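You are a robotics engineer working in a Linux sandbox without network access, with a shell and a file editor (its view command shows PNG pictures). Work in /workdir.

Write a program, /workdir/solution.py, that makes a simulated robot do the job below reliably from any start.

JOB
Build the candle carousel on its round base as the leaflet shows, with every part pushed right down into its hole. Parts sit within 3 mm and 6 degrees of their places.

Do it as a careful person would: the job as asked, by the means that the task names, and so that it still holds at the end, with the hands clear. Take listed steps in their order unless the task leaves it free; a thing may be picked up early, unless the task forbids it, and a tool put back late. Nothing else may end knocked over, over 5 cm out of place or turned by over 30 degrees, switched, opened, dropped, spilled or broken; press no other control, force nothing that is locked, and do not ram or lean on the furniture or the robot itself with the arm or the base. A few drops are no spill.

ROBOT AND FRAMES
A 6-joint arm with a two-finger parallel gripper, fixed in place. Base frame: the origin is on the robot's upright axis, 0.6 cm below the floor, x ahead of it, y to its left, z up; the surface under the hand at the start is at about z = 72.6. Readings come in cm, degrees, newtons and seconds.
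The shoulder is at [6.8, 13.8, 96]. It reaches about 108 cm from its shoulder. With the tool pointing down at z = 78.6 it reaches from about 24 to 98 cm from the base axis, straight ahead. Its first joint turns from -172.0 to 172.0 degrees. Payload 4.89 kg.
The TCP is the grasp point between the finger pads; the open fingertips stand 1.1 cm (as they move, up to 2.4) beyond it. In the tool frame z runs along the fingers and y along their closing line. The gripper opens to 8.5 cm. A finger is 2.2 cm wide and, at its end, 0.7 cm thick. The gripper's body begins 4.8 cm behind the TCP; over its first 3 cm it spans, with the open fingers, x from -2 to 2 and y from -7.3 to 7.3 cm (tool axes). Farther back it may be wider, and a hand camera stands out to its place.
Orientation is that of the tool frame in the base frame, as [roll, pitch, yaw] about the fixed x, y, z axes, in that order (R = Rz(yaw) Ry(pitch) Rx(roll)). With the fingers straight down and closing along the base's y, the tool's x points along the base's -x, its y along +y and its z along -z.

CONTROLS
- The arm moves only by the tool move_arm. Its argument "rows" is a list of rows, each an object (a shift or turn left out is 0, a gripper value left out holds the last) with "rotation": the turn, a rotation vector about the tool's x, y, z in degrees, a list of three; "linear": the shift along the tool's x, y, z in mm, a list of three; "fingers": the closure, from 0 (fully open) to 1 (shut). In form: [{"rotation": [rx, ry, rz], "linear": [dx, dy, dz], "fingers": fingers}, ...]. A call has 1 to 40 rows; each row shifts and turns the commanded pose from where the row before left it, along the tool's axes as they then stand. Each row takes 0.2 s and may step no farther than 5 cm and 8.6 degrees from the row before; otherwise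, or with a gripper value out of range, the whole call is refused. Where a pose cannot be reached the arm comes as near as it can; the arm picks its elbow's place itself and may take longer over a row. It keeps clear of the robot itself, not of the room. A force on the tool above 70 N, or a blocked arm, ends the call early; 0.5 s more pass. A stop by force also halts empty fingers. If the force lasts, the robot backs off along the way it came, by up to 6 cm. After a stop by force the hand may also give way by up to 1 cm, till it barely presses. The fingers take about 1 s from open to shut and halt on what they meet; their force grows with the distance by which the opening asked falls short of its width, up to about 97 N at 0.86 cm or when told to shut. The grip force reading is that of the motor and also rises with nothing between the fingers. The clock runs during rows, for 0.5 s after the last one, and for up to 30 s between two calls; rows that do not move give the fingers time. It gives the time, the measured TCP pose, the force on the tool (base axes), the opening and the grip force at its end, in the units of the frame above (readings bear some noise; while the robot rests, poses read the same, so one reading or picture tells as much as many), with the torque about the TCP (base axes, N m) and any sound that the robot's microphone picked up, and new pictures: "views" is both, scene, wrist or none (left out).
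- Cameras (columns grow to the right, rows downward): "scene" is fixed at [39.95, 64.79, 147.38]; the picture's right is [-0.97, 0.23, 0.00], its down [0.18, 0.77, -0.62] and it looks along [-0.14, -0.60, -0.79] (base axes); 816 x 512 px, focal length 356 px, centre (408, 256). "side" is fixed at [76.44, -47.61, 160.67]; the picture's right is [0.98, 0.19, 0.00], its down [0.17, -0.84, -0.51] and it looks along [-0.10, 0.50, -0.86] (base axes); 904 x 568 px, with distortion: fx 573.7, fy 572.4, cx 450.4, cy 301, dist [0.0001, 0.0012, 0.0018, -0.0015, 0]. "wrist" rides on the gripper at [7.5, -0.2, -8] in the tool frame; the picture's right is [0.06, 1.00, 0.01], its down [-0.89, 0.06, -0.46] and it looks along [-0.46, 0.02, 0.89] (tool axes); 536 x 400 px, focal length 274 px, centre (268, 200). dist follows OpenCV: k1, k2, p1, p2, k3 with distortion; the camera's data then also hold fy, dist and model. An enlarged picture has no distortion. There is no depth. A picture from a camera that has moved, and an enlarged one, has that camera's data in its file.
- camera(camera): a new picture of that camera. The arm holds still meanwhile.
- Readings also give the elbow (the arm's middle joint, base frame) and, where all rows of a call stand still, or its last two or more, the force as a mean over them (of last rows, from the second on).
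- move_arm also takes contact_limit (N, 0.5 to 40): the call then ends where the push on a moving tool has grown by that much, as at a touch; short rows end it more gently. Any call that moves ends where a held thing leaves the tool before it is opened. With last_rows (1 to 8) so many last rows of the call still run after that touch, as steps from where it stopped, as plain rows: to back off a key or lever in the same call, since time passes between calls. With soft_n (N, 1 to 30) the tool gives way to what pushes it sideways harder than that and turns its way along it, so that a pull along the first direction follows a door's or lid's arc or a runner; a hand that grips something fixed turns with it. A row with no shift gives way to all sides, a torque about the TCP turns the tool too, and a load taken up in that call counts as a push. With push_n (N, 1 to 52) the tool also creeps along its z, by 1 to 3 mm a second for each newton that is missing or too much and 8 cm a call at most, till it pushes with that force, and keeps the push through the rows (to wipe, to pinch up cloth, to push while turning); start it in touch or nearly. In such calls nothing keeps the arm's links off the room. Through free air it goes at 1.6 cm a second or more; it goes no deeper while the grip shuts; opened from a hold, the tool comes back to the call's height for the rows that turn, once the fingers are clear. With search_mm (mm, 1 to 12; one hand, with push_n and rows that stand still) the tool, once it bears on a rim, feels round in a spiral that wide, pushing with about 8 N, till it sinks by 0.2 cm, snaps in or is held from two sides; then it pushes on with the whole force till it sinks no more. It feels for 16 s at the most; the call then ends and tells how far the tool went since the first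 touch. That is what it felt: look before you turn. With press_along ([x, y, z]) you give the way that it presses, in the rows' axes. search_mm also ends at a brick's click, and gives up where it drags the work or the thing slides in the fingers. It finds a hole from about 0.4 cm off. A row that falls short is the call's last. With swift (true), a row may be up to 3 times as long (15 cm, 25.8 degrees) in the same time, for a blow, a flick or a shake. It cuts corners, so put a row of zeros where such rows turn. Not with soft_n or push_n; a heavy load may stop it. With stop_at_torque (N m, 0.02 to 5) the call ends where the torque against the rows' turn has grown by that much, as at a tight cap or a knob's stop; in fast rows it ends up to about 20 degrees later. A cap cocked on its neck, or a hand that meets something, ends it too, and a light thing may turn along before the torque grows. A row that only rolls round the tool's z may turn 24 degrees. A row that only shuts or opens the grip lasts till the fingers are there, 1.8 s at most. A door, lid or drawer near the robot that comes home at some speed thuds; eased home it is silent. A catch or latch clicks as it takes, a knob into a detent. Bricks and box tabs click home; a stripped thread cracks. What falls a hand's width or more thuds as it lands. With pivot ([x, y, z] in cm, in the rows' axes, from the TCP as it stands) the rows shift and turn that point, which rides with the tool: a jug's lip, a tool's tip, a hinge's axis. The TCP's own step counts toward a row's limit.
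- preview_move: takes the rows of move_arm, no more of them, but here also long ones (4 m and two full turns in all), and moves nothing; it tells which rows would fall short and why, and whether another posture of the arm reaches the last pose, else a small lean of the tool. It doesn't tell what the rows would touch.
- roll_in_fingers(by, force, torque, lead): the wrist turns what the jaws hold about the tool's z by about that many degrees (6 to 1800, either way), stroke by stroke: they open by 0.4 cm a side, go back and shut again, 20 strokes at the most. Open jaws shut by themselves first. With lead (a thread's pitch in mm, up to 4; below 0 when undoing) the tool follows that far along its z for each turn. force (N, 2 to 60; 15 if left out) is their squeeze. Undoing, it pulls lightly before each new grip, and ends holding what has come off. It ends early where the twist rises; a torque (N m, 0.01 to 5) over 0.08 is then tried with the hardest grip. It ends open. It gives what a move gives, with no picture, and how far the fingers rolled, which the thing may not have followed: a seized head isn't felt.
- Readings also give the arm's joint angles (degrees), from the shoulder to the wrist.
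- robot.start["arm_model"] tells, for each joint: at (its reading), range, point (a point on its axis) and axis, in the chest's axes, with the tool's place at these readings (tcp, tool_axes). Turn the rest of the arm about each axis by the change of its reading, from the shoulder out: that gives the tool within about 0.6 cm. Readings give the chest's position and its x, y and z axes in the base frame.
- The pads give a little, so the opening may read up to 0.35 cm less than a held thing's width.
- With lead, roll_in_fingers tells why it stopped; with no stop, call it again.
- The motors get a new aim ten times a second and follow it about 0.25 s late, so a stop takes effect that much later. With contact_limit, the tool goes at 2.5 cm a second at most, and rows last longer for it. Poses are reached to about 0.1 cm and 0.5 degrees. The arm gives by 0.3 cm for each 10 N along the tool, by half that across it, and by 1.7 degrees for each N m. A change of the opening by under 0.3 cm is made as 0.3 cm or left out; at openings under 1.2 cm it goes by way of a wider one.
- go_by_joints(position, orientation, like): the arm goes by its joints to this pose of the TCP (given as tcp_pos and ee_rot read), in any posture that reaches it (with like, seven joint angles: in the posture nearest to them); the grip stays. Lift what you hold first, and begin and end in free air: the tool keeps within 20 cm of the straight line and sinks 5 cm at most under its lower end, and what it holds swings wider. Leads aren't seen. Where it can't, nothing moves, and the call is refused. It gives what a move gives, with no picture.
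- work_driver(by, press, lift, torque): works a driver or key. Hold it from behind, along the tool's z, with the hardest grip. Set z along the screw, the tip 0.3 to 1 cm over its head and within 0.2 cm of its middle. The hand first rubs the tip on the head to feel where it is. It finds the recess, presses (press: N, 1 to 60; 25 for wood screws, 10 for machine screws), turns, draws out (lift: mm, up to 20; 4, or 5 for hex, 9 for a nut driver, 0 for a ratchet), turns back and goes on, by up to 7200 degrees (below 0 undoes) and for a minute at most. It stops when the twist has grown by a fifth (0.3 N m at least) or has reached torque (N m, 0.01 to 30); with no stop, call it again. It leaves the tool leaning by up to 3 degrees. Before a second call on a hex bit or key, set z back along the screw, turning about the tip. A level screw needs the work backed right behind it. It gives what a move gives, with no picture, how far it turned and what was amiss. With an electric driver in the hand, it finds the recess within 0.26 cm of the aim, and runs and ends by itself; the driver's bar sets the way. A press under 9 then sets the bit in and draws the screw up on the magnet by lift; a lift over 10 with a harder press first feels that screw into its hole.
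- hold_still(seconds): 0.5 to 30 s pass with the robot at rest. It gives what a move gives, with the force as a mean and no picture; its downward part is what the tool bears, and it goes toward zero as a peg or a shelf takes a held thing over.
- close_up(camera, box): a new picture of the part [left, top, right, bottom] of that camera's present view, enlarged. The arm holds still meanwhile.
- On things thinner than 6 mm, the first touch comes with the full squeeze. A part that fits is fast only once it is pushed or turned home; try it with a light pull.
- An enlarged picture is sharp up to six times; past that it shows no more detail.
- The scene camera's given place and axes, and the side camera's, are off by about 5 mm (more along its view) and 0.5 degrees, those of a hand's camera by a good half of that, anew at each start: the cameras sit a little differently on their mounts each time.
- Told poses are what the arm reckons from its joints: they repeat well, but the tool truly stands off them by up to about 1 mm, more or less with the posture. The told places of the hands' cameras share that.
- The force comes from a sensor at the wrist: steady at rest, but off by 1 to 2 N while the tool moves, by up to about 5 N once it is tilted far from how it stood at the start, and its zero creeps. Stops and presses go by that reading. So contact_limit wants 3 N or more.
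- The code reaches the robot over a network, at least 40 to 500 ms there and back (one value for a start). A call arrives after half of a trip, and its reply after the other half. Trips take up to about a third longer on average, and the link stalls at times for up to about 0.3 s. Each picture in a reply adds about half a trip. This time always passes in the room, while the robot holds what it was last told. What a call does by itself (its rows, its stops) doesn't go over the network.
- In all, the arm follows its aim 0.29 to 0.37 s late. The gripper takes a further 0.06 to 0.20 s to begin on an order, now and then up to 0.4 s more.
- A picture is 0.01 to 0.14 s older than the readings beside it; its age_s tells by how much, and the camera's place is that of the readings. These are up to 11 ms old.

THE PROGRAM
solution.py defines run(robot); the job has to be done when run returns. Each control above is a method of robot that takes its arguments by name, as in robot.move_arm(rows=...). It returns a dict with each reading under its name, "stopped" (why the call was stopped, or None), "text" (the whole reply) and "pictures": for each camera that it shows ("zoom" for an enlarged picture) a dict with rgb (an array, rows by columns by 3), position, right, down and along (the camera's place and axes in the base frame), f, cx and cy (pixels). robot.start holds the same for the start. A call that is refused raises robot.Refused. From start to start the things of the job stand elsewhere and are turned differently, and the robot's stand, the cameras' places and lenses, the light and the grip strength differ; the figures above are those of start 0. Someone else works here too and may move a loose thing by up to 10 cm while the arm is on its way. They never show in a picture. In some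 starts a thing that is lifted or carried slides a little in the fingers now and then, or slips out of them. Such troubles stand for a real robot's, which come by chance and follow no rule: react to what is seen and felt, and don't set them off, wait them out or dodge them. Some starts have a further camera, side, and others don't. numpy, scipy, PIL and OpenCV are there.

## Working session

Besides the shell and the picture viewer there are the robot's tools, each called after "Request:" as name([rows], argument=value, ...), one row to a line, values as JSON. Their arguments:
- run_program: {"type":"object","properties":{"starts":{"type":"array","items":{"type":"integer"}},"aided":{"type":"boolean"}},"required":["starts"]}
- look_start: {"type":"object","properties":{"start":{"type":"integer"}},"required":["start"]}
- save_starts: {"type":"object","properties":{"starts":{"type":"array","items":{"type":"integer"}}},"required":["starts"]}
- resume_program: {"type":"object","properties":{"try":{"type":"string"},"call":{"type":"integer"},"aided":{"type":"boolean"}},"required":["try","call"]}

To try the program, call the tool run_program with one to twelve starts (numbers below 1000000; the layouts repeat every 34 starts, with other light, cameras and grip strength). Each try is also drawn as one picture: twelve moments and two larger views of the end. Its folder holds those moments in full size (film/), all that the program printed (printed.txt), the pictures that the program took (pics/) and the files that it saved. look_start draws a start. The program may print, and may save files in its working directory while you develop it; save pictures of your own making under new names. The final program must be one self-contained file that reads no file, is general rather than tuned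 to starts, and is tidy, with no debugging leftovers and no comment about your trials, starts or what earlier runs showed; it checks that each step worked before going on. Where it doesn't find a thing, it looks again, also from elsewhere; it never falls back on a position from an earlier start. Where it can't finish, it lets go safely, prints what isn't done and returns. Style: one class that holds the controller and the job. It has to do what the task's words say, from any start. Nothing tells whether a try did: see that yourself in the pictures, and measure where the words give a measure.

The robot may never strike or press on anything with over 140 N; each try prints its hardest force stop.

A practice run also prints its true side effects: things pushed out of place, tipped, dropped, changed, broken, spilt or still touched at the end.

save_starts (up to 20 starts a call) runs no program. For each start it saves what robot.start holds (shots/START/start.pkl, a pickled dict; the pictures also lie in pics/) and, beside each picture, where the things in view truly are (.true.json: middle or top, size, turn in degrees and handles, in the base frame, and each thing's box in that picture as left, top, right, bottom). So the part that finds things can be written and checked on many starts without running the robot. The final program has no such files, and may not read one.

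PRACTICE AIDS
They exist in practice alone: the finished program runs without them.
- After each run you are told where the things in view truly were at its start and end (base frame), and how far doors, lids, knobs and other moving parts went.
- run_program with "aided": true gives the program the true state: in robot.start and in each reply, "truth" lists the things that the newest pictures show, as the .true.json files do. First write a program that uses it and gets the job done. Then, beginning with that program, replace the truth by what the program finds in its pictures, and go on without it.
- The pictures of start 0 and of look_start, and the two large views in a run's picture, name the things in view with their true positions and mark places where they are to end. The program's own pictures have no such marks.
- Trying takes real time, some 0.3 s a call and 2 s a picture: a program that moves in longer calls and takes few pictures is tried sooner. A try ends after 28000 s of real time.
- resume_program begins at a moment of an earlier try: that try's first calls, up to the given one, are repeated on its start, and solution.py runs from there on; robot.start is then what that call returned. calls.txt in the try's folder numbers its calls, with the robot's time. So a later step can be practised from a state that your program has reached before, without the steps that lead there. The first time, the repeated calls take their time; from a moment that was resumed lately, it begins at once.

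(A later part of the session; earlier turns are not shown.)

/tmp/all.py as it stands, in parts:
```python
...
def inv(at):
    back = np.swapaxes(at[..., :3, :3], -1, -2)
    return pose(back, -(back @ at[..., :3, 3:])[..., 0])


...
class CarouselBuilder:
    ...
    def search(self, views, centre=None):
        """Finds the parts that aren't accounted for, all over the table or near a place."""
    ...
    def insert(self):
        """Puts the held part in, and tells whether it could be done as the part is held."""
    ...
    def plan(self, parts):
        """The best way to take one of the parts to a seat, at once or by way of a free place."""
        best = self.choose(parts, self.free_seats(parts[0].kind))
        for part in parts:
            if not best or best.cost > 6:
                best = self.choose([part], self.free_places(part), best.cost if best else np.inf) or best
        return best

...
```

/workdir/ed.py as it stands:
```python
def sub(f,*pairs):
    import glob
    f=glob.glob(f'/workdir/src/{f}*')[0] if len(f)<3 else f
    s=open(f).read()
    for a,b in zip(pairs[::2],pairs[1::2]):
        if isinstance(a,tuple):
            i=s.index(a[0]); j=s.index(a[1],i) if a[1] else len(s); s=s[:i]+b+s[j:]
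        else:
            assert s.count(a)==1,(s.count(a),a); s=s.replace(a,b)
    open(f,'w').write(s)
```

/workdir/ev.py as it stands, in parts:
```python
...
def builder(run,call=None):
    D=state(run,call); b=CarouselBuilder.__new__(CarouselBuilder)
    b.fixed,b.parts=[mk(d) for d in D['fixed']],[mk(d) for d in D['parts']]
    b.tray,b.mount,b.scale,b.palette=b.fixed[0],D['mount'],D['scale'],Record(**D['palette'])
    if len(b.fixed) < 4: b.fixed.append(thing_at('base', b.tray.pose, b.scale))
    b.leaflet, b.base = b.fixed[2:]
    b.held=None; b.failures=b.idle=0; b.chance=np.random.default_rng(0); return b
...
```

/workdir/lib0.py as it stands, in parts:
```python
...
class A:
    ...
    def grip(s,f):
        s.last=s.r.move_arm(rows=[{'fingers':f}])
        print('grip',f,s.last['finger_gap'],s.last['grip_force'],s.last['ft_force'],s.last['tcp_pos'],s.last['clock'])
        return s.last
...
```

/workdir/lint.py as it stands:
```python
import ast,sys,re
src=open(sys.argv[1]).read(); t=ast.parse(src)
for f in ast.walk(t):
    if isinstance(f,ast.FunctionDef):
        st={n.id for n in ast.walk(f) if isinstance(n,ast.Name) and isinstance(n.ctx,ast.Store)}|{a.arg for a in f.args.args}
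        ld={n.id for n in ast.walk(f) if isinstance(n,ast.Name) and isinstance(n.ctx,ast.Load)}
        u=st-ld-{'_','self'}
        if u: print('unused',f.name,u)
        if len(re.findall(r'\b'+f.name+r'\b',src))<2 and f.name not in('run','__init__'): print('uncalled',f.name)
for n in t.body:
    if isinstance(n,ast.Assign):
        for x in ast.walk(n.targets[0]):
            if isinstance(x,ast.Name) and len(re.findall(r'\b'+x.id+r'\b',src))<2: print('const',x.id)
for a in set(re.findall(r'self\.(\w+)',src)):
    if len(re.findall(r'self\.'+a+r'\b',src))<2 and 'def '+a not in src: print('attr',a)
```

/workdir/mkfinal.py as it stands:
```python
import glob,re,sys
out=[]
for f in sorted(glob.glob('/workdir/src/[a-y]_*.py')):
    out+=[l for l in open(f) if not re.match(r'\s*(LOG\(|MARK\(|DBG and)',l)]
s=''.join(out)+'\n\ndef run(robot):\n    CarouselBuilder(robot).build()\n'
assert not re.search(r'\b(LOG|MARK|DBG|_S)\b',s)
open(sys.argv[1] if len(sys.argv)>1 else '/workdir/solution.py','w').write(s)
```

```bash
cd /workdir && python3 mkfinal.py && cat > /tmp/q.py <<'E'
import glob,re,collections
S=collections.defaultdict(list)
for f in sorted(glob.glob('/workdir/runs/0[3-9]*/log.txt')):
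    L=open(f).read().split('\n')
    for i,l in enumerate(L):
        m=re.search(r'before .*tilt=(\S+) .*skew=(\S+) grip=\[(\S+) (\S+) (\S+)\] axis=\[(\S+) (\S+) (\S+)\]',l)
        if m and float(m[2]) in (25,45,65) and 1.2<abs(float(m[3]))<2.5:
            for k in L[i+1:i+4]:
                s=re.search(r'shut error=\[\S+ \S+ (\S+)\] gap=(\S+) force=\[\S+ \S+ (\S+)\]',k)
                if s:
                    nxt=' '.join(L[i+1:i+6])
                    ax=[float(m[j]) for j in (6,7,8)]; g=[float(m[j]) for j in (3,4,5)]
                    z=g[2]+0.58*ax[2]; sign=(g[0]>0)==(ax[1]>0)
                    S[(float(m[2]),sign,ax[2]<0,abs(ax[0])>0.1)].append('%.1f/t%.0f:%s,%s%s'%(z,float(m[1]),s[1],s[2],'!' if 'TROUBLE' in nxt else '')); break
for k in sorted(S): print(k,len(S[k]),' '.join(sorted(S[k]))[:1500],'\n')
E
python3 /tmp/q.py; grep -l "passed its limit" runs/0[3-9]*/log.txt | head -20; python3 ev.py 066_start8085 52 78 93 124 149
```

```text
(25.0, False, False, False) 1 2.0/t8:-0.03,-0.40 

(25.0, False, True, False) 3 1.8/t5:-0.02,-0.38 2.0/t2:-0.30,-0.35 2.0/t5:-0.38,-0.37 

(25.0, True, True, False) 31 1.8/t11:-0.02,-0.39 1.8/t11:-0.04,-0.39 1.8/t11:-0.06,-0.42 1.8/t11:-0.17,-0.32 1.8/t11:-0.21,-0.42 1.8/t11:-0.22,-0.37 1.8/t11:-0.23,-0.39 1.8/t11:-0.23,-0.39 1.8/t11:-0.24,-0.37 1.8/t11:-0.24,-0.41 1.8/t11:-0.31,-0.40 1.8/t11:-0.35,-0.41 1.8/t11:0.03,-0.42 1.8/t14:-0.01,-0.40 1.8/t15:-0.14,-0.41 1.8/t15:-0.19,-0.34 1.8/t25:-0.26,-0.39 1.8/t33:-0.04,-0.38 1.8/t33:0.02,-0.38 1.8/t6:-0.20,-0.41 1.8/t6:-0.29,-0.42 1.8/t7:-0.20,-0.41 1.8/t8:-0.04,-0.38 2.0/t11:-0.15,-0.42 2.0/t11:-0.22,-0.37 2.0/t11:-0.26,-0.38 2.0/t11:-0.28,-0.37 2.0/t15:-0.17,-0.35 2.0/t16:-0.07,-0.41 2.1/t15:-0.32,-0.38 2.3/t16:-0.20,-0.33 

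(25.0, True, True, True) 10 0.8/t31:0.00,0.10 1.4/t11:-0.21,-0.38 1.4/t6:-0.03,-0.41 1.4/t6:0.01,-0.41 1.4/t6:0.03,-0.38 1.7/t5:-0.02,-0.37 1.7/t5:-0.04,-0.39 1.7/t5:-0.05,-0.37 1.7/t5:0.03,-0.38 1.7/t6:-0.07,-0.38 

(45.0, False, False, False) 4 2.3/t12:-0.17,-0.53 2.3/t16:-0.14,-0.58 2.3/t16:-0.18,-0.58! 2.3/t16:-0.25,-0.58 

(45.0, True, True, False) 25 1.8/t15:-0.11,-0.59 1.8/t16:0.01,0.02 1.8/t5:0.00,0.03 2.0/t11:-0.29,-0.19! 2.0/t11:-0.47,-0.36 2.0/t14:-0.23,-0.56 2.0/t18:-0.01,0.01 2.0/t18:-0.31,-0.53 2.0/t18:-0.33,-0.25 2.0/t18:-0.42,-0.55 2.0/t18:-0.46,-0.52 2.0/t18:-0.48,-0.54 2.0/t18:-0.48,-0.55 2.0/t18:-0.60,-0.53 2.0/t18:0.01,0.02 2.0/t21:-0.48,-0.36! 2.1/t14:-0.72,-0.52 2.1/t16:-0.38,-0.54 2.1/t16:-0.54,-0.39 2.1/t16:0.04,0.02 2.1/t18:-0.45,-0.57 2.1/t19:-0.40,-0.29 2.3/t14:-0.54,-1.38! 2.3/t14:-0.60,-1.38! 2.3/t14:-0.68,-1.32! 

(45.0, True, True, True) 9 1.4/t13:-0.04,0.01 1.4/t13:-0.05,-0.53 1.4/t15:0.05,-0.56 1.4/t17:-0.02,0.06 1.4/t18:-0.03,0.02 1.4/t18:0.04,0.02 1.6/t17:0.00,-0.59 1.6/t20:-0.45,-0.58 1.7/t17:-0.02,-0.58 

(65.0, True, True, False) 5 2.0/t13:-0.01,0.01 2.0/t6:0.01,-0.16! 2.1/t5:-0.08,-0.14 2.1/t5:-0.21,-0.14! 2.1/t7:-0.21,-0.14 

runs/038_start374/log.txt
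runs/044_start6023/log.txt
runs/050_start7009/log.txt
runs/066_start8085/log.txt
```

View /workdir/v/a.png

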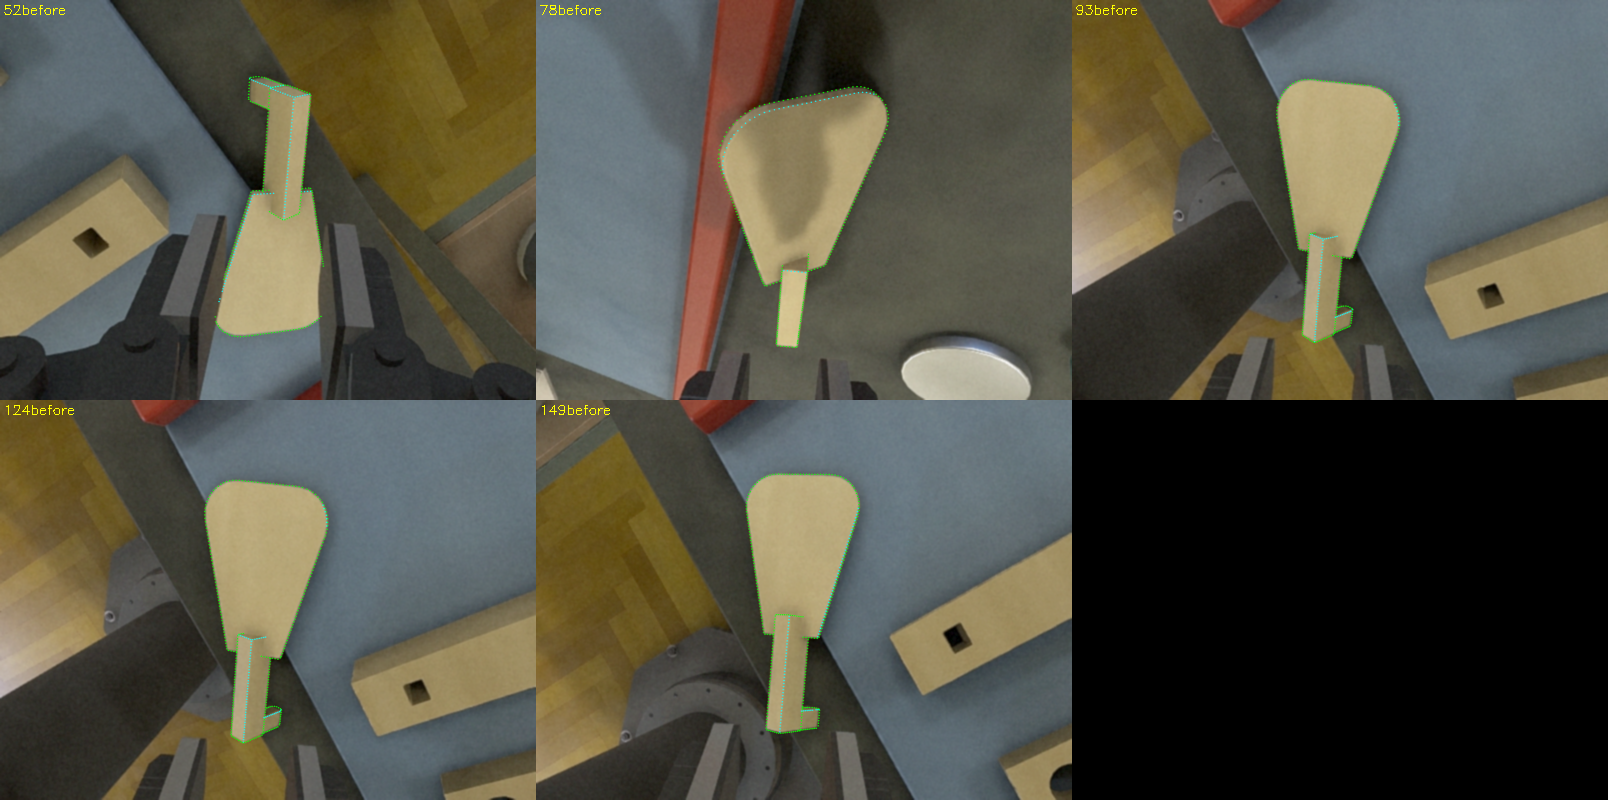

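```bash
cd /workdir && grep -B2 "passed its limit" runs/0{38,44,50}*/log.txt | cut -c1-230; python3 - <<'E'
from ed import sub
sub('g','''            cost = spot.cost + 2 * (1 - depth / depths[0]) + odd / (1 + skew / 15)
''','''            # Fingertips that end short of a stem's lower edge ride up on its sloping face.
            slippery = 35 < skew < 50 and depth < 0.2
            cost = spot.cost + 2 * (1 - depth / depths[0]) + odd / (1 + skew / 15) + 6 * slippery
''')
E
cat > /tmp/q.py <<'E'
import sys; sys.path.insert(0,'/workdir')
from ev import *
import re
cases=[('066_start8085',110),('066_start8085',220)]
for f in sorted(glob.glob('/workdir/runs/0[3-6]*/log.txt')):
    c=None
    for l in open(f):
        m=re.match(r'== \S+ \d+ call (\d+)',l)
        if m: c=int(m[1])
        m=re.search(r'before .*skew=45.00 .*axis=\[\S+ \S+ (\S+)\]',l)
        if m and float(m[1])>0: cases.append((f.split('/')[-2],c))
for run,c in cases:
    b=builder(run,c)
    p=b.plan([p for p in b.parts if p.kind=='vane' and p.seat is None])
    print(run,c,p and (round(p.cost,1),round(p.grip.skew),inv(p.grip.tool)[:3,3].round(2),inv(p.grip.tool)[:3,2].round(2),p.goals.seats is not None))
E
time python3 /tmp/q.py
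```

```text
runs/038_start374/log.txt-261 c692 TROUBLE what=the turntable isn't where it was
runs/038_start374/log.txt-== cross 0 call 692 parts 20 real 1453 cpu 221
runs/038_start374/log.txt:262 c695 NOTE stopped=stopped in row 14: the force on the tool passed its limit at 108 N (the readings are from after the stop); the commanded pose is now the measured one
runs/038_start374/log.txt:263 c695 TROUBLE what=the arm didn't arrive (stopped in row 14: the force on the tool passed its limit at 108 N (the readings are from after the stop); the commanded pose is now the measured one)
--
runs/038_start374/log.txt-265 c700 TROUBLE what=the cross isn't seen in the fingers
runs/038_start374/log.txt-== cross 0 call 700 parts 20 real 1485 cpu 222
runs/038_start374/log.txt:266 c703 NOTE stopped=stopped in row 13: the force on the tool passed its limit at 88 N (the readings are from after the stop); the commanded pose is now the measured one heard=thud
runs/038_start374/log.txt:267 c703 TROUBLE what=the arm didn't arrive (stopped in row 13: the force on the tool passed its limit at 88 N (the readings are from after the stop); the commanded pose is now the measured one)
--
runs/038_start374/log.txt-269 c708 TROUBLE what=the cross isn't seen in the fingers
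runs/038_start374/log.txt-== cross 0 call 708 parts 20 real 1508 cpu 223
runs/038_start374/log.txt:270 c711 NOTE stopped=stopped in row 14: the force on the tool passed its limit at 91 N (the readings are from after the stop); the commanded pose is now the measured one
runs/038_start374/log.txt:271 c711 TROUBLE what=the arm didn't arrive (stopped in row 14: the force on the tool passed its limit at 91 N (the readings are from after the stop); the commanded pose is now the measured one)
--
runs/038_start374/log.txt-273 c716 TROUBLE what=the cross isn't seen in the fingers
runs/038_start374/log.txt-== cross 0 call 716 parts 20 real 1537 cpu 223
runs/038_start374/log.txt:274 c719 NOTE stopped=stopped in row 17: the force on the tool passed its limit at 77 N (the readings are from after the stop); the commanded pose is now the measured one
runs/038_start374/log.txt:275 c719 TROUBLE what=the arm didn't arrive (stopped in row 17: the force on the tool passed its limit at 77 N (the readings are from after the stop); the commanded pose is now the measured one)
--
runs/038_start374/log.txt-277 c724 TROUBLE what=the cross isn't seen in the fingers
runs/038_start374/log.txt-== cross 0 call 724 parts 20 real 1568 cpu 224
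runs/038_start374/log.txt:278 c727 NOTE stopped=stopped in row 19: the force on the tool passed its limit at 86 N (the readings are from after the stop); the commanded pose is now the measured one
runs/038_start374/log.txt:279 c728 TROUBLE what=the arm didn't arrive (stopped in row 19: the force on the tool passed its limit at 86 N (the readings are from after the stop); the commanded pose is now the measured one)
--
runs/038_start374/log.txt-281 c733 TROUBLE what=the cross isn't seen in the fingers
runs/038_start374/log.txt-== cross 0 call 733 parts 20 real 1608 cpu 225
runs/038_start374/log.txt:282 c736 NOTE stopped=stopped in row 17: the force on the tool passed its limit at 75 N (the readings are from after the stop); the commanded pose is now the measured one
runs/038_start374/log.txt:283 c736 TROUBLE what=the arm didn't arrive (stopped in row 17: the force on the tool passed its limit at 75 N (the readings are from after the stop); the commanded pose is now the measured one)
--
runs/038_start374/log.txt-285 c741 TROUBLE what=the cross isn't seen in the fingers
runs/038_start374/log.txt-== cross 0 call 741 parts 20 real 1643 cpu 226
runs/038_start374/log.txt:286 c744 NOTE stopped=stopped in row 21: the force on the tool passed its limit at 84 N (the readings are from after the stop); the commanded pose is now the measured one
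runs/038_start374/log.txt:287 c745 TROUBLE what=the arm didn't arrive (stopped in row 21: the force on the tool passed its limit at 84 N (the readings are from after the stop); the commanded pose is now the measured one)
--
runs/044_start6023/log.txt-284 c991 shut error=[0.05 0.05 -0.09] gap=-0.09 force=[1.02 -0.87 -0.95] squeeze=92.60
runs/044_start6023/log.txt-285 c993 grip slid=False support=[0.55 0.56] move=[0.01 0.06 0.00] turn=[-0.23 0.64 0.22]
runs/044_start6023/log.txt:286 c995 NOTE stopped=stopped in row 40: the force on the tool passed its limit at 91 N (the readings are from after the stop); the commanded pose is now the measured one
runs/044_start6023/log.txt:287 c995 TROUBLE what=the arm didn't arrive (stopped in row 40: the force on the tool passed its limit at 91 N (the readings are from after the stop); the commanded pose is now the measured one)
--
runs/050_start7009/log.txt-== vane 5 call 675 parts 20 real 1974 cpu 227
runs/050_start7009/log.txt-305 c680 before support=0.82 move=[0.06 0.00 0.00] tilt=15.58 cost=6.28 skew=45.00 grip=[-1.95 0.42 2.47] axis=[-0.00 -0.71 -0.71]
runs/050_start7009/log.txt:306 c683 NOTE stopped=stopped in row 3: the force on the tool passed its limit at 70 N (the readings are from after the stop); the commanded pose is now the measured one
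066_start8085 110 (np.float64(7.7), 0, array([-0.23, -0.  ,  3.27]), array([-0.64, -0.  , -0.77]), True)
066_start8085 220 (np.float64(8.6), 45, array([-1.97,  0.42,  1.78]), array([ 0.24, -0.71, -0.66]), True)
035_start4248 737 (np.float64(26.1), 30, array([ 2.64,  0.29, -0.64]), array([ 0.56, -0.5 ,  0.66]), False)Traceback (most recent call last):
  File "/tmp/q.py", line 14, in <module>
    p=b.plan([p for p in b.parts if p.kind=='vane' and p.seat is None])
  File "/tmp/all.py", line 1897, in plan
    best = self.choose(parts, self.free_seats(parts[0].kind))
                              ~~~~~~~~~~~~~~~^^^^^^^^^^^^^^^
  File "/tmp/all.py", line 1448, in free_seats
    poses = self.holder(kind).pose @ seats
            ^^^^^^^^^^^^^^^^^^^^^^
AttributeError: 'NoneType' object has no attribute 'pose'

real	0m12.432s
user	0m12.509s
sys	0m0.116s
```

```bash
cd /workdir && python3 - <<'E'
from ed import sub
sub('g','''            # Fingertips that end short of a stem's lower edge ride up on its sloping face.
            slippery = 35 < skew < 50 and depth < 0.2
''','''            # On a vane that rests on its peg, fingertips that end short of the stem's lower edge ride up and off.
            slippery = 35 < skew < 50 and depth < 0.2 and abs(lean) < 90
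''')
E
sed -i 's/^    p=b.plan/    if not b.holder("vane"): continue\n    p=b.plan/' /tmp/q.py && python3 /tmp/q.py; rm -rf /tmp/src_067 && cp -r src /tmp/src_067 && python3 mkfinal.py && python3 lint.py solution.py; awk 'length>120' solution.py; grep -nE "LOG|DBG|MARK|truth|open\(|pickle" solution.py; cp solution.py /tmp/final_067.py; diff /tmp/final_064.py solution.py
```

```text
066_start8085 110 (np.float64(7.7), 0, array([-0.23, -0.  ,  3.27]), array([-0.64, -0.  , -0.77]), True)
066_start8085 220 (np.float64(8.6), 45, array([-1.97,  0.42,  1.78]), array([ 0.24, -0.71, -0.66]), True)
035_start4248 737 (np.float64(25.8), 45, array([-1.89, -0.41,  1.89]), array([0.  , 0.71, 0.71]), False)
048_start6038 914 (np.float64(26.5), 45, array([1.83, 0.4 , 1.9 ]), array([ 0.  , -0.71,  0.71]), False)
1038,1041c1038,1043
<             cost = spot.cost + 2 * (1 - depth / depths[0]) + odd / (1 + skew / 15)
<             square = None if spot.square is None else Record(tool=square, width=np.abs(flat) @ STEM * scale)
<             found += [Record(tool=turn(Z, azimuth) @ tool, square=square, skew=skew, width=width, cost=cost)
<                       for azimuth in azimuths]
---
>             # On a vane that rests on its peg, fingertips that end short of the stem's lower edge ride up and off.
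>             slippery = 35 < skew < 50 and depth < 0.2 and abs(lean) < 90
>             cost = spot.cost + 2 * (1 - depth / depths[0]) + odd / (1 + skew / 15) + 6 * slippery
>             square = Record(tool=square, width=np.abs(flat) @ STEM * scale, skew=angle(flat, Y))
>             found += [Record(tool=turn(Z, azimuth) @ tool, square=None if spot.square is None else square, skew=skew,
>                              width=width, cost=cost) for azimuth in azimuths]
1160c1162
<             self.held.pose = self.tool @ self.held.grip
---
>             self.note_held(self.held)
1162a1165,1170
>     def note_held(self, part):
>         """A part goes with the tool. A vane held by two edges may turn square at any time, which the opening tells."""
>         if part.square and abs(self.gap - part.square.width) < 0.12:
>             part.grip, part.width, part.skew, part.square = inv(part.square.tool), self.gap, part.square.skew, None
>         part.pose = self.tool @ part.grip
> 
1493c1501
<                 self.held, self.weight = part, self.force
---
>                 self.held, self.weight, part.skew, part.square = part, self.force, plan.grip.skew, plan.grip.square
1520c1528
<         """Picks a part up, and tells whether it sits squarely in the fingers."""
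---
>         """Picks a part up, and notes how it sits in the fingers."""
1524,1525c1532,1533
<         squared = plan.grip.square and abs(self.gap - plan.grip.square.width) < 0.12
<         part.grip = inv(plan.grip.square.tool) if squared else shift(plan.aside * Y) @ part.grip
---
>         part.grip = shift(plan.aside * Y) @ part.grip
>         self.note_held(part)
1534d1541
<         return squared and plan.grip.skew < 50 or not plan.grip.skew
1728c1735
<             index = self.carry(goals)
---
>             index = None if part.skew else self.carry(goals)
1789,1791c1796
<             goals = Record(**{**vars(goals), "poses": shift(short * Z) @ goals.poses})
<             index = self.carry(goals)
<             if index is not None:
---
>             if self.carry(Record(**{**vars(goals), "poses": shift(short * Z) @ goals.poses})) is not None:
1795c1800
<         self.slide(shift(-(0.15 + short) * Z) @ goals.poses[index] @ inv(part.grip), 0.25, contact_limit=3)
---
>         self.slide(shift(-(goals.rise + short + 0.15) * Z) @ self.tool, 0.25, contact_limit=3)
1864d1868
<         direct = plan and plan.goals.seats is not None
1867c1871,1874
<         elif not (self.take(plan) and (direct or plan.grip.skew) and self.insert()):
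---
>             return
>         self.take(plan)
>         direct = plan.goals.seats is not None
>         if not ((direct or plan.grip.skew) and self.insert()):
```

Request:
run_program(starts=[8082,8084,8086,8088,8097,8101,8105,8107,8110,8119])

```text
start 8082: the program ran to its end; ended at 1496 s after 750 calls; force stops 0; side effects: none; picture: runs/067_start8082/film.png
truly, at the start (base frame, cm): carousel turntable middle [74.3, 35.7, 82.6], turned -18.0 degrees; small turned tree middle [38.9, 23.7, 75.7], turned 79.0 degrees; small turned tree middle [43.7, 24.9, 76.6], turned 29.0 degrees; small turned tree middle [28.6, 31.2, 75.7], turned -74.0 degrees; turned pillar middle [78.5, 27.0, 80.6], turned -105.0 degrees; turned pillar middle [81.8, 32.0, 80.6], turned 67.0 degrees; turned pillar middle [82.9, 24.2, 80.6], turned 7.0 degrees; turned pillar middle [86.1, 29.2, 80.6], turned 29.0 degrees; carousel cross middle [71.1, 13.7, 73.3], turned 28.0 degrees; thin candle middle [34.6, 32.3, 76.6], turned -102.0 degrees; thin candle middle [37.4, 36.7, 76.6], turned 87.0 degrees; thin candle middle [47.3, 47.5, 76.6], turned -101.0 degrees; thin candle middle [48.3, 53.6, 76.6], turned -66.0 degrees; vane hub middle [49.6, 14.1, 74.4], turned 166.0 degrees; wooden vane middle [16.4, 39.8, 74.1], turned -4.0 degrees; wooden vane middle [28.1, 41.9, 74.9], turned 147.0 degrees
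truly, at the end (base frame, cm): carousel turntable middle [55.4, 36.3, 83.1], turned -33.0 degrees; small turned tree middle [54.0, 39.0, 77.9], turned 104.0 degrees; small turned tree middle [58.3, 36.1, 77.9], turned 56.0 degrees; small turned tree middle [53.7, 33.8, 77.9], turned 65.0 degrees; turned pillar middle [49.1, 35.0, 80.6], turned -77.0 degrees; turned pillar middle [54.0, 42.6, 80.6], turned 66.0 degrees; turned pillar middle [56.7, 30.1, 80.6], turned -108.0 degrees; turned pillar middle [61.6, 37.7, 80.6], turned 2.0 degrees; carousel cross middle [55.4, 36.3, 87.0], turned 12.0 degrees; thin candle middle [62.4, 31.8, 78.3], turned 136.0 degrees; thin candle middle [50.8, 29.2, 78.3], turned -114.0 degrees; thin candle middle [59.9, 43.4, 78.3], turned -134.0 degrees; thin candle middle [48.2, 40.9, 78.3], turned -25.0 degrees; vane hub middle [55.4, 36.3, 92.8], turned -153.0 degrees; wooden vane middle [50.1, 33.7, 93.4], turned -153.0 degrees; wooden vane middle [55.1, 30.4, 93.4], turned -93.0 degrees
The carousel is built.

start 8084: the program ran to its end; ended at 1344 s after 670 calls; force stops 0; side effects: none; picture: runs/067_start8084/film.png
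truly, at the start (base frame, cm): carousel turntable middle [87.5, 8.1, 83.0], turned 79.0 degrees; small turned tree middle [48.3, 15.4, 75.9], turned 168.0 degrees; small turned tree middle [52.6, 28.3, 75.9], turned 16.0 degrees; small turned tree middle [52.2, 3.1, 75.1], turned -148.0 degrees; turned pillar middle [87.7, -1.9, 81.0], turned 56.0 degrees; turned pillar middle [92.9, 1.4, 81.0], turned 25.0 degrees; turned pillar middle [90.6, -6.4, 81.0], turned -15.0 degrees; turned pillar middle [95.7, -3.1, 81.0], turned 177.0 degrees; carousel cross middle [73.9, -10.6, 73.5], turned -35.0 degrees; thin candle middle [47.7, 24.1, 76.9], turned -125.0 degrees; thin candle middle [53.4, 24.9, 76.9], turned -44.0 degrees; thin candle middle [65.2, 34.9, 76.9], turned -135.0 degrees; thin candle middle [70.9, 36.0, 76.9], turned -85.0 degrees; vane hub middle [61.4, -0.2, 75.0], turned -140.0 degrees; wooden vane middle [38.7, 27.1, 73.2], turned -57.0 degrees; wooden vane middle [46.9, 33.8, 75.2], turned 122.0 degrees
truly, at the end (base frame, cm): carousel turntable middle [70.0, 16.9, 83.6], turned -177.0 degrees; small turned tree middle [72.8, 15.5, 78.2], turned 168.0 degrees; small turned tree middle [67.5, 15.2, 78.2], turned 110.0 degrees; small turned tree middle [69.8, 19.9, 78.2], turned -98.0 degrees; turned pillar middle [71.5, 23.3, 81.0], turned -163.0 degrees; turned pillar middle [63.7, 18.3, 81.0], turned -2.0 degrees; turned pillar middle [76.4, 15.4, 81.0], turned 13.0 degrees; turned pillar middle [68.6, 10.5, 81.0], turned 36.0 degrees; carousel cross middle [70.1, 16.9, 87.6], turned -13.0 degrees; thin candle middle [62.7, 12.3, 78.6], turned 176.0 degrees; thin candle middle [77.4, 21.5, 78.6], turned 107.0 degrees; thin candle middle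 [74.6, 9.6, 78.6], turned -115.0 degrees; thin candle middle [65.4, 24.3, 78.6], turned -96.0 degrees; vane hub middle [70.0, 16.9, 93.6], turned -119.0 degrees; wooden vane middle [67.1, 11.5, 94.1], turned -119.0 degrees; wooden vane middle [73.0, 22.2, 94.2], turned 61.0 degrees
The carousel is built.

start 8086: the program ran to its end; ended at 1196 s after 656 calls; force stops 0; side effects: none; picture: runs/067_start8086/film.png
truly, at the start (base frame, cm): carousel turntable middle [69.9, 16.7, 83.3], turned 137.0 degrees; small turned tree middle [33.7, 21.9, 76.6], turned 127.0 degrees; small turned tree middle [27.2, 23.3, 75.7], turned -54.0 degrees; small turned tree middle [42.7, 36.2, 76.6], turned 54.0 degrees; turned pillar middle [75.9, 10.3, 81.8], turned 27.0 degrees; turned pillar middle [80.5, 14.5, 81.8], turned -91.0 degrees; turned pillar middle [79.6, 6.2, 81.8], turned 120.0 degrees; turned pillar middle [84.2, 10.5, 81.8], turned -162.0 degrees; carousel cross middle [64.2, 1.2, 74.1], turned 116.0 degrees; thin candle middle [32.3, 27.5, 77.5], turned -75.0 degrees; thin candle middle [36.3, 31.2, 77.5], turned -160.0 degrees; thin candle middle [48.1, 41.9, 77.5], turned -30.0 degrees; thin candle middle [52.1, 45.6, 77.5], turned 113.0 degrees; vane hub middle [42.9, 8.3, 75.7], turned -67.0 degrees; wooden vane middle [24.0, 35.2, 75.8], turned 132.0 degrees; wooden vane middle [28.2, 39.1, 75.8], turned 132.0 degrees
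truly, at the end (base frame, cm): carousel turntable middle [54.5, 26.1, 84.4], turned -166.0 degrees; small turned tree middle [57.6, 25.2, 78.9], turned 109.0 degrees; small turned tree middle [52.3, 23.8, 78.9], turned 87.0 degrees; small turned tree middle [53.8, 29.2, 78.9], turned 28.0 degrees; turned pillar middle [54.2, 19.3, 81.8], turned 64.0 degrees; turned pillar middle [47.8, 26.4, 81.8], turned -65.0 degrees; turned pillar middle [54.8, 32.8, 81.8], turned 132.0 degrees; turned pillar middle [61.2, 25.7, 81.8], turned -109.0 degrees; carousel cross middle [54.5, 26.1, 88.6], turned 177.0 degrees; thin candle middle [60.6, 19.5, 79.3], turned 144.0 degrees; thin candle middle [48.6, 32.7, 79.3], turned -115.0 degrees; thin candle middle [61.2, 32.1, 79.3], turned 135.0 degrees; thin candle middle [48.0, 20.0, 79.3], turned -105.0 degrees; vane hub middle [54.6, 26.1, 94.7], turned -46.0 degrees; wooden vane middle [52.8, 20.1, 95.3], turned -106.0 degrees; wooden vane middle [58.9, 21.6, 95.3], turned -46.0 degrees
The carousel is built.

start 8088: the program ran to its end; ended at 1194 s after 681 calls; force stops 0; side effects: none; picture: runs/067_start8088/film.png
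truly, at the start (base frame, cm): carousel turntable middle [78.5, 25.8, 82.7], turned -105.0 degrees; small turned tree middle [51.5, 16.7, 75.7], turned 132.0 degrees; small turned tree middle [42.9, 39.5, 75.7], turned 115.0 degrees; small turned tree middle [47.7, 10.3, 74.8], turned 164.0 degrees; turned pillar middle [81.9, 16.5, 80.7], turned -151.0 degrees; turned pillar middle [85.7, 21.2, 80.7], turned -160.0 degrees; turned pillar middle [86.0, 13.2, 80.7], turned -39.0 degrees; turned pillar middle [89.8, 17.9, 80.7], turned -177.0 degrees; carousel cross middle [73.1, 4.7, 73.2], turned 84.0 degrees; thin candle middle [37.6, 26.9, 76.6], turned -37.0 degrees; thin candle middle [40.9, 31.0, 76.6], turned 60.0 degrees; thin candle middle [48.7, 44.2, 76.6], turned -153.0 degrees; thin candle middle [54.1, 47.1, 76.6], turned -126.0 degrees; vane hub middle [58.6, 7.0, 74.8], turned -127.0 degrees; wooden vane middle [26.0, 27.7, 72.9], turned -23.0 degrees; wooden vane middle [32.1, 37.4, 74.9], turned 141.0 degrees
truly, at the end (base frame, cm): carousel turntable middle [59.1, 28.6, 83.3], turned -42.0 degrees; small turned tree middle [62.1, 28.0, 77.9], turned -175.0 degrees; small turned tree middle [57.1, 26.3, 77.9], turned 37.0 degrees; small turned tree middle [58.2, 31.5, 77.9], turned -123.0 degrees; turned pillar middle [59.8, 22.1, 80.7], turned -115.0 degrees; turned pillar middle [52.6, 27.9, 80.7], turned -145.0 degrees; turned pillar middle [65.6, 29.3, 80.7], turned 2.0 degrees; turned pillar middle [58.5, 35.1, 80.7], turned -63.0 degrees; carousel cross middle [59.1, 28.6, 87.3], turned 96.0 degrees; thin candle middle [52.4, 34.1, 78.3], turned 12.0 degrees; thin candle middle [65.9, 23.0, 78.3], turned 53.0 degrees; thin candle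 middle [64.7, 35.4, 78.3], turned -69.0 degrees; thin candle middle [53.7, 21.9, 78.3], turned -4.0 degrees; vane hub middle [59.1, 28.6, 93.3], turned -102.0 degrees; wooden vane middle [57.8, 22.6, 93.7], turned -102.0 degrees; wooden vane middle [63.6, 24.5, 93.8], turned -42.0 degrees
The carousel is built.

start 8097: the program ran to its end; ended at 1437 s after 743 calls; force stops 0; side effects: none; picture: runs/067_start8097/film.png
truly, at the start (base frame, cm): carousel turntable middle [78.7, 49.8, 84.0], turned 86.0 degrees; small turned tree middle [46.3, 56.7, 76.7], turned -95.0 degrees; small turned tree middle [42.5, 36.1, 75.8], turned -44.0 degrees; small turned tree middle [53.4, 27.7, 75.8], turned 15.0 degrees; turned pillar middle [82.7, 40.3, 82.0], turned 22.0 degrees; turned pillar middle [86.4, 45.4, 82.0], turned -46.0 degrees; turned pillar middle [87.1, 37.1, 82.0], turned 13.0 degrees; turned pillar middle [90.8, 42.2, 82.0], turned 143.0 degrees; carousel cross middle [74.2, 27.0, 74.2], turned 105.0 degrees; thin candle middle [36.4, 48.5, 77.7], turned 116.0 degrees; thin candle middle [42.2, 52.2, 77.7], turned -168.0 degrees; thin candle middle [49.0, 65.9, 77.7], turned 80.0 degrees; thin candle middle [52.2, 70.3, 77.7], turned 82.0 degrees; vane hub middle [59.0, 33.5, 75.8], turned 122.0 degrees; wooden vane middle [36.8, 41.1, 73.9], turned -32.0 degrees; wooden vane middle [28.5, 55.8, 74.4], turned 48.0 degrees
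truly, at the end (base frame, cm): carousel turntable middle [58.6, 51.6, 84.6], turned 85.0 degrees; small turned tree middle [61.8, 51.3, 79.0], turned -106.0 degrees; small turned tree middle [56.8, 49.0, 79.0], turned 115.0 degrees; small turned tree middle [57.3, 54.5, 79.0], turned -86.0 degrees; turned pillar middle [57.5, 58.3, 82.0], turned 37.0 degrees; turned pillar middle [51.8, 50.6, 82.0], turned -68.0 degrees; turned pillar middle [65.3, 52.7, 82.0], turned -69.0 degrees; turned pillar middle [59.6, 45.0, 82.0], turned -164.0 degrees; carousel cross middle [58.5, 51.7, 88.8], turned 99.0 degrees; thin candle middle [53.3, 44.4, 79.5], turned -132.0 degrees; thin candle middle [65.8, 46.3, 79.5], turned -133.0 degrees; thin candle middle [63.9, 58.8, 79.5], turned 32.0 degrees; thin candle middle [51.4, 56.9, 79.5], turned 84.0 degrees; vane hub middle [58.5, 51.6, 94.9], turned 144.0 degrees; wooden vane middle [52.8, 49.1, 95.4], turned -156.0 degrees; wooden vane middle [57.8, 45.4, 95.5], turned -96.0 degrees
The carousel is built.

start 8101: the program ran to its end; ended at 1460 s after 845 calls; force stops 0; side effects: none; picture: runs/067_start8101/film.png
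truly, at the start (base frame, cm): carousel turntable middle [83.2, 32.7, 82.1], turned 104.0 degrees; small turned tree middle [37.2, 59.4, 74.5], turned 13.0 degrees; small turned tree middle [78.3, 43.7, 75.3], turned 146.0 degrees; small turned tree middle [40.2, 35.3, 75.3], turned 88.0 degrees; turned pillar middle [85.8, 23.6, 80.2], turned -123.0 degrees; turned pillar middle [89.8, 27.9, 80.2], turned 146.0 degrees; turned pillar middle [89.6, 20.2, 80.2], turned -173.0 degrees; turned pillar middle [93.5, 24.5, 80.2], turned -172.0 degrees; carousel cross middle [76.4, 12.4, 73.0], turned 168.0 degrees; thin candle middle [45.9, 33.9, 76.2], turned -41.0 degrees; thin candle middle [47.4, 39.8, 76.2], turned 28.0 degrees; thin candle middle [57.4, 50.7, 76.2], turned -142.0 degrees; thin candle middle [62.4, 52.6, 76.2], turned -106.0 degrees; vane hub middle [59.6, 16.6, 74.4], turned -134.0 degrees; wooden vane middle [26.0, 47.1, 73.4], turned 137.0 degrees; wooden vane middle [39.3, 46.4, 74.6], turned 137.0 degrees
truly, at the end (base frame, cm): carousel turntable middle [64.8, 36.5, 82.6], turned 78.0 degrees; small turned tree middle [62.7, 34.3, 77.5], turned -94.0 degrees; small turned tree middle [67.6, 35.8, 77.4], turned -131.0 degrees; small turned tree middle [63.8, 39.3, 77.5], turned -118.0 degrees; turned pillar middle [71.1, 36.7, 80.2], turned 158.0 degrees; turned pillar middle [64.5, 42.8, 80.2], turned 123.0 degrees; turned pillar middle [65.0, 30.2, 80.2], turned -142.0 degrees; turned pillar middle [58.5, 36.2, 80.2], turned -163.0 degrees; carousel cross middle [64.9, 36.5, 86.6], turned -88.0 degrees; thin candle middle [70.8, 30.8, 77.9], turned 113.0 degrees; thin candle middle [59.1, 30.4, 77.9], turned 4.0 degrees; thin candle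 middle [70.4, 42.6, 77.9], turned 38.0 degrees; thin candle middle [58.6, 42.1, 77.9], turned -156.0 degrees; vane hub middle [64.8, 36.5, 92.2], turned -98.0 degrees; wooden vane middle [59.5, 34.3, 92.8], turned -158.0 degrees; wooden vane middle [69.5, 32.9, 92.7], turned -38.0 degrees
the cross slipped out of the fingers
The carousel is built.

start 8105: the program ran to its end; ended at 1521 s after 760 calls; force stops 0; side effects: none; picture: runs/067_start8105/film.png
truly, at the start (base frame, cm): carousel turntable middle [77.2, 44.0, 83.0], turned -37.0 degrees; small turned tree middle [36.0, 35.0, 75.3], turned -52.0 degrees; small turned tree middle [43.3, 31.4, 75.3], turned 121.0 degrees; small turned tree middle [42.6, 50.8, 76.2], turned -163.0 degrees; turned pillar middle [80.8, 35.0, 81.1], turned 13.0 degrees; turned pillar middle [84.3, 39.8, 81.1], turned 4.0 degrees; turned pillar middle [83.6, 29.5, 80.8], turned 139.0 degrees; turned pillar middle [88.5, 36.7, 81.1], turned -153.0 degrees; carousel cross middle [70.1, 21.9, 73.8], turned 169.0 degrees; thin candle middle [39.0, 41.9, 77.1], turned -137.0 degrees; thin candle middle [39.4, 49.4, 77.1], turned 67.0 degrees; thin candle middle [49.4, 59.4, 77.1], turned -90.0 degrees; thin candle middle [52.5, 63.5, 77.1], turned -150.0 degrees; vane hub middle [58.0, 29.0, 75.3], turned -150.0 degrees; wooden vane middle [16.9, 50.8, 73.1], turned 99.0 degrees; wooden vane middle [31.5, 53.2, 75.4], turned 143.0 degrees
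truly, at the end (base frame, cm): carousel turntable middle [58.2, 45.8, 83.6], turned 83.0 degrees; small turned tree middle [56.4, 43.4, 78.3], turned 38.0 degrees; small turned tree middle [57.0, 48.5, 78.3], turned 159.0 degrees; small turned tree middle [61.2, 45.4, 78.3], turned -168.0 degrees; turned pillar middle [51.9, 44.9, 81.1], turned 7.0 degrees; turned pillar middle [57.3, 52.1, 81.1], turned 157.0 degrees; turned pillar middle [59.1, 39.5, 81.1], turned 178.0 degrees; turned pillar middle [64.5, 46.7, 81.1], turned -108.0 degrees; carousel cross middle [58.2, 45.8, 87.5], turned -172.0 degrees; thin candle middle [53.2, 39.0, 78.7], turned -6.0 degrees; thin candle middle [65.0, 40.8, 78.7], turned 63.0 degrees; thin candle middle [63.2, 52.5, 78.7], turned -6.0 degrees; thin candle middle [51.4, 50.8, 78.7], turned -157.0 degrees; vane hub middle [58.2, 45.8, 93.3], turned -157.0 degrees; wooden vane middle [57.4, 39.9, 93.7], turned -97.0 degrees; wooden vane middle [63.6, 48.0, 93.8], turned 23.0 degrees
the hand met something
The carousel is built.

start 8107: the program ran to its end; ended at 1440 s after 681 calls; force stops 0; side effects: none; picture: runs/067_start8107/film.png
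truly, at the start (base frame, cm): carousel turntable middle [81.8, 23.3, 83.1], turned 92.0 degrees; small turned tree middle [37.8, 24.7, 76.2], turned -44.0 degrees; small turned tree middle [54.3, 17.0, 76.2], turned 168.0 degrees; small turned tree middle [46.5, 16.2, 76.2], turned -150.0 degrees; turned pillar middle [84.4, 14.0, 81.2], turned 105.0 degrees; turned pillar middle [88.4, 18.3, 81.2], turned 64.0 degrees; turned pillar middle [88.1, 10.5, 81.2], turned -115.0 degrees; turned pillar middle [92.2, 14.8, 81.2], turned -4.0 degrees; carousel cross middle [71.9, 1.8, 73.8], turned 20.0 degrees; thin candle middle [42.0, 27.3, 77.1], turned -154.0 degrees; thin candle middle [45.6, 31.1, 77.1], turned 18.0 degrees; thin candle middle [54.8, 44.4, 77.1], turned 76.0 degrees; thin candle middle [59.5, 45.7, 77.1], turned 50.0 degrees; vane hub middle [53.1, 10.1, 75.3], turned 41.0 degrees; wooden vane middle [24.6, 40.2, 74.1], turned 136.0 degrees; wooden vane middle [37.4, 37.9, 75.5], turned 137.0 degrees
truly, at the end (base frame, cm): carousel turntable middle [63.2, 27.5, 83.7], turned 77.0 degrees; small turned tree middle [61.1, 25.3, 78.4], turned 49.0 degrees; small turned tree middle [66.1, 26.8, 78.4], turned -113.0 degrees; small turned tree middle [62.3, 30.4, 78.4], turned -107.0 degrees; turned pillar middle [56.8, 27.3, 81.2], turned 123.0 degrees; turned pillar middle [63.0, 33.8, 81.2], turned 56.0 degrees; turned pillar middle [63.4, 21.1, 81.2], turned 154.0 degrees; turned pillar middle [69.6, 27.7, 81.2], turned -28.0 degrees; carousel cross middle [63.2, 27.4, 87.6], turned 2.0 degrees; thin candle middle [57.0, 33.3, 78.8], turned -101.0 degrees; thin candle middle [69.4, 21.6, 78.8], turned 170.0 degrees; thin candle middle [68.9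, 33.6, 78.8], turned 149.0 degrees; thin candle middle [57.3, 21.3, 78.8], turned 142.0 degrees; vane hub middle [63.2, 27.4, 93.4], turned 78.0 degrees; wooden vane middle [57.5, 25.6, 93.9], turned -162.0 degrees; wooden vane middle [64.4, 33.2, 93.9], turned 78.0 degrees
The carousel is built.

start 8110: the program ran to its end; ended at 1216 s after 669 calls; force stops 0; side effects: none; picture: runs/067_start8110/film.png
truly, at the start (base frame, cm): carousel turntable middle [73.1, 20.9, 83.9], turned 169.0 degrees; small turned tree middle [29.5, 22.5, 75.8], turned 131.0 degrees; small turned tree middle [47.5, 4.5, 76.7], turned 64.0 degrees; small turned tree middle [43.9, 17.1, 76.7], turned 153.0 degrees; turned pillar middle [75.0, 11.0, 81.9], turned -48.0 degrees; turned pillar middle [79.6, 15.1, 81.9], turned -5.0 degrees; turned pillar middle [78.5, 7.0, 81.9], turned -63.0 degrees; turned pillar middle [83.2, 11.0, 81.9], turned 163.0 degrees; carousel cross middle [61.8, 2.0, 74.2], turned 84.0 degrees; thin candle middle [32.3, 28.6, 77.6], turned -157.0 degrees; thin candle middle [33.6, 32.8, 77.6], turned 23.0 degrees; thin candle middle [48.1, 42.6, 77.6], turned -55.0 degrees; thin candle middle [50.8, 48.3, 77.6], turned 136.0 degrees; vane hub middle [49.4, 9.4, 75.8], turned -68.0 degrees; wooden vane middle [24.2, 36.3, 75.9], turned 132.0 degrees; wooden vane middle [28.5, 40.1, 75.9], turned 132.0 degrees
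truly, at the end (base frame, cm): carousel turntable middle [54.1, 26.8, 84.4], turned -169.0 degrees; small turned tree middle [51.7, 24.8, 79.0], turned -63.0 degrees; small turned tree middle [53.6, 29.9, 79.0], turned 87.0 degrees; small turned tree middle [57.1, 25.8, 79.0], turned 159.0 degrees; turned pillar middle [54.5, 33.5, 81.9], turned -44.0 degrees; turned pillar middle [53.7, 20.2, 81.9], turned -169.0 degrees; turned pillar middle [47.5, 27.3, 81.9], turned -60.0 degrees; turned pillar middle [60.8, 26.4, 81.9], turned 176.0 degrees; carousel cross middle [54.2, 26.9, 88.5], turned 176.0 degrees; thin candle middle [48.3, 33.4, 79.4], turned -120.0 degrees; thin candle middle [47.5, 21.0, 79.4], turned -103.0 degrees; thin candle middle [60.8, 32.7, 79.4], turned 172.0 degrees; thin candle middle [60.0, 20.2, 79.4], turned 179.0 degrees; vane hub middle [54.1, 26.8, 94.6], turned -50.0 degrees; wooden vane middle [48.0, 25.8, 95.1], turned -170.0 degrees; wooden vane middle [58.1, 22.1, 95.1], turned -50.0 degrees
The carousel is built.

start 8119: the program ran to its end; ended at 1535 s after 770 calls; force stops 0; side effects: none; picture: runs/067_start8119/film.png
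truly, at the start (base frame, cm): carousel turntable middle [80.2, 13.1, 83.8], turned -14.0 degrees; small turned tree middle [51.9, 33.8, 76.5], turned -58.0 degrees; small turned tree middle [53.7, 5.9, 76.5], turned 32.0 degrees; small turned tree middle [44.8, 5.9, 75.6], turned 67.0 degrees; turned pillar middle [81.2, 2.9, 81.8], turned 110.0 degrees; turned pillar middle [86.2, 6.6, 81.8], turned -146.0 degrees; turned pillar middle [84.5, -1.5, 81.8], turned -1.0 degrees; turned pillar middle [89.5, 2.2, 81.8], turned -122.0 degrees; carousel cross middle [66.9, -8.1, 74.0], turned 38.0 degrees; thin candle middle [39.5, 24.7, 77.5], turned 179.0 degrees; thin candle middle [43.9, 27.9, 77.5], turned -11.0 degrees; thin candle middle [56.7, 37.4, 77.5], turned 29.0 degrees; thin candle middle [62.6, 38.2, 77.5], turned -47.0 degrees; vane hub middle [34.2, 23.0, 75.6], turned -75.0 degrees; wooden vane middle [28.7, 29.7, 73.7], turned 92.0 degrees; wooden vane middle [42.9, 39.9, 74.2], turned 53.0 degrees
truly, at the end (base frame, cm): carousel turntable middle [61.6, 20.8, 84.4], turned -53.0 degrees; small turned tree middle [64.5, 19.6, 78.8], turned -22.0 degrees; small turned tree middle [61.2, 24.0, 78.8], turned -171.0 degrees; small turned tree middle [59.0, 18.9, 78.8], turned -127.0 degrees; turned pillar middle [54.9, 21.9, 81.8], turned 142.0 degrees; turned pillar middle [68.3, 19.8, 81.8], turned -162.0 degrees; turned pillar middle [60.5, 14.1, 81.8], turned -126.0 degrees; turned pillar middle [62.6, 27.5, 81.8], turned -131.0 degrees; carousel cross middle [61.6, 20.9, 88.6], turned 82.0 degrees; thin candle middle [54.3, 15.5, 79.3], turned -46.0 degrees; thin candle middle [66.9, 13.6, 79.3], turned -14.0 degrees; thin candle middle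 [56.3, 28.0, 79.3], turned 78.0 degrees; thin candle middle [68.8, 26.1, 79.3], turned -58.0 degrees; vane hub middle [61.5, 20.8, 94.7], turned -53.0 degrees; wooden vane middle [59.1, 15.0, 95.2], turned -113.0 degrees; wooden vane middle [57.8, 25.8, 95.3], turned 127.0 degrees
there is no clear way to the turntable
The carousel is built.
```

```bash
cd /workdir && cmp solution.py /tmp/final_067.py && echo same && ls runs | tail -15 && cat /tmp/endsheet.py && wc solution.py
```

```text
same
064_start8087
064_start8089
064_start8090
064_start8091
066_start8085
067_start8082
067_start8084
067_start8086
067_start8088
067_start8097
067_start8101
067_start8105
067_start8107
067_start8110
067_start8119
import sys,glob,os
from PIL import Image, ImageDraw
dirs=sys.argv[2:]
W=480;H=360;N=3
sheet=Image.new('RGB',(W*N,H*len(dirs)))
for r,d in enumerate(dirs):
    fs=sorted(glob.glob(d+'/pics/*.png'),key=lambda p:int(os.path.basename(p).split('_')[0]))[-N:]
    for c,f in enumerate(fs):
        im=Image.open(f).convert('RGB'); im.thumbnail((W,H))
        ImageDraw.Draw(im).text((3,3),d[-4:]+' '+os.path.basename(f),fill=(255,255,0))
        sheet.paste(im,(c*W,r*H))
sheet.save(sys.argv[1])
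  2056  13815 112824 solution.py
```

```bash
cd /workdir && ls runs/067_start8082 runs/067_start8082/film | head -40 && python3 /tmp/endsheet.py v/e1.png runs/067_start8082 runs/067_start8084 runs/067_start8086 runs/067_start8088 runs/067_start8097 && python3 /tmp/endsheet.py v/e2.png runs/067_start8101 runs/067_start8105 runs/067_start8107 runs/067_start8110 runs/067_start8119
```

```text
runs/067_start8082:
calls.txt
film
film.png
pics
printed.txt
solution.py

runs/067_start8082/film:
00_0s.png
01_38s.png
02_84s.png
03_149s.png
04_216s.png
05_331s.png
06_513s.png
07_704s.png
08_921s.png
09_1081s.png
10_1268s.png
11_1496s.png
```

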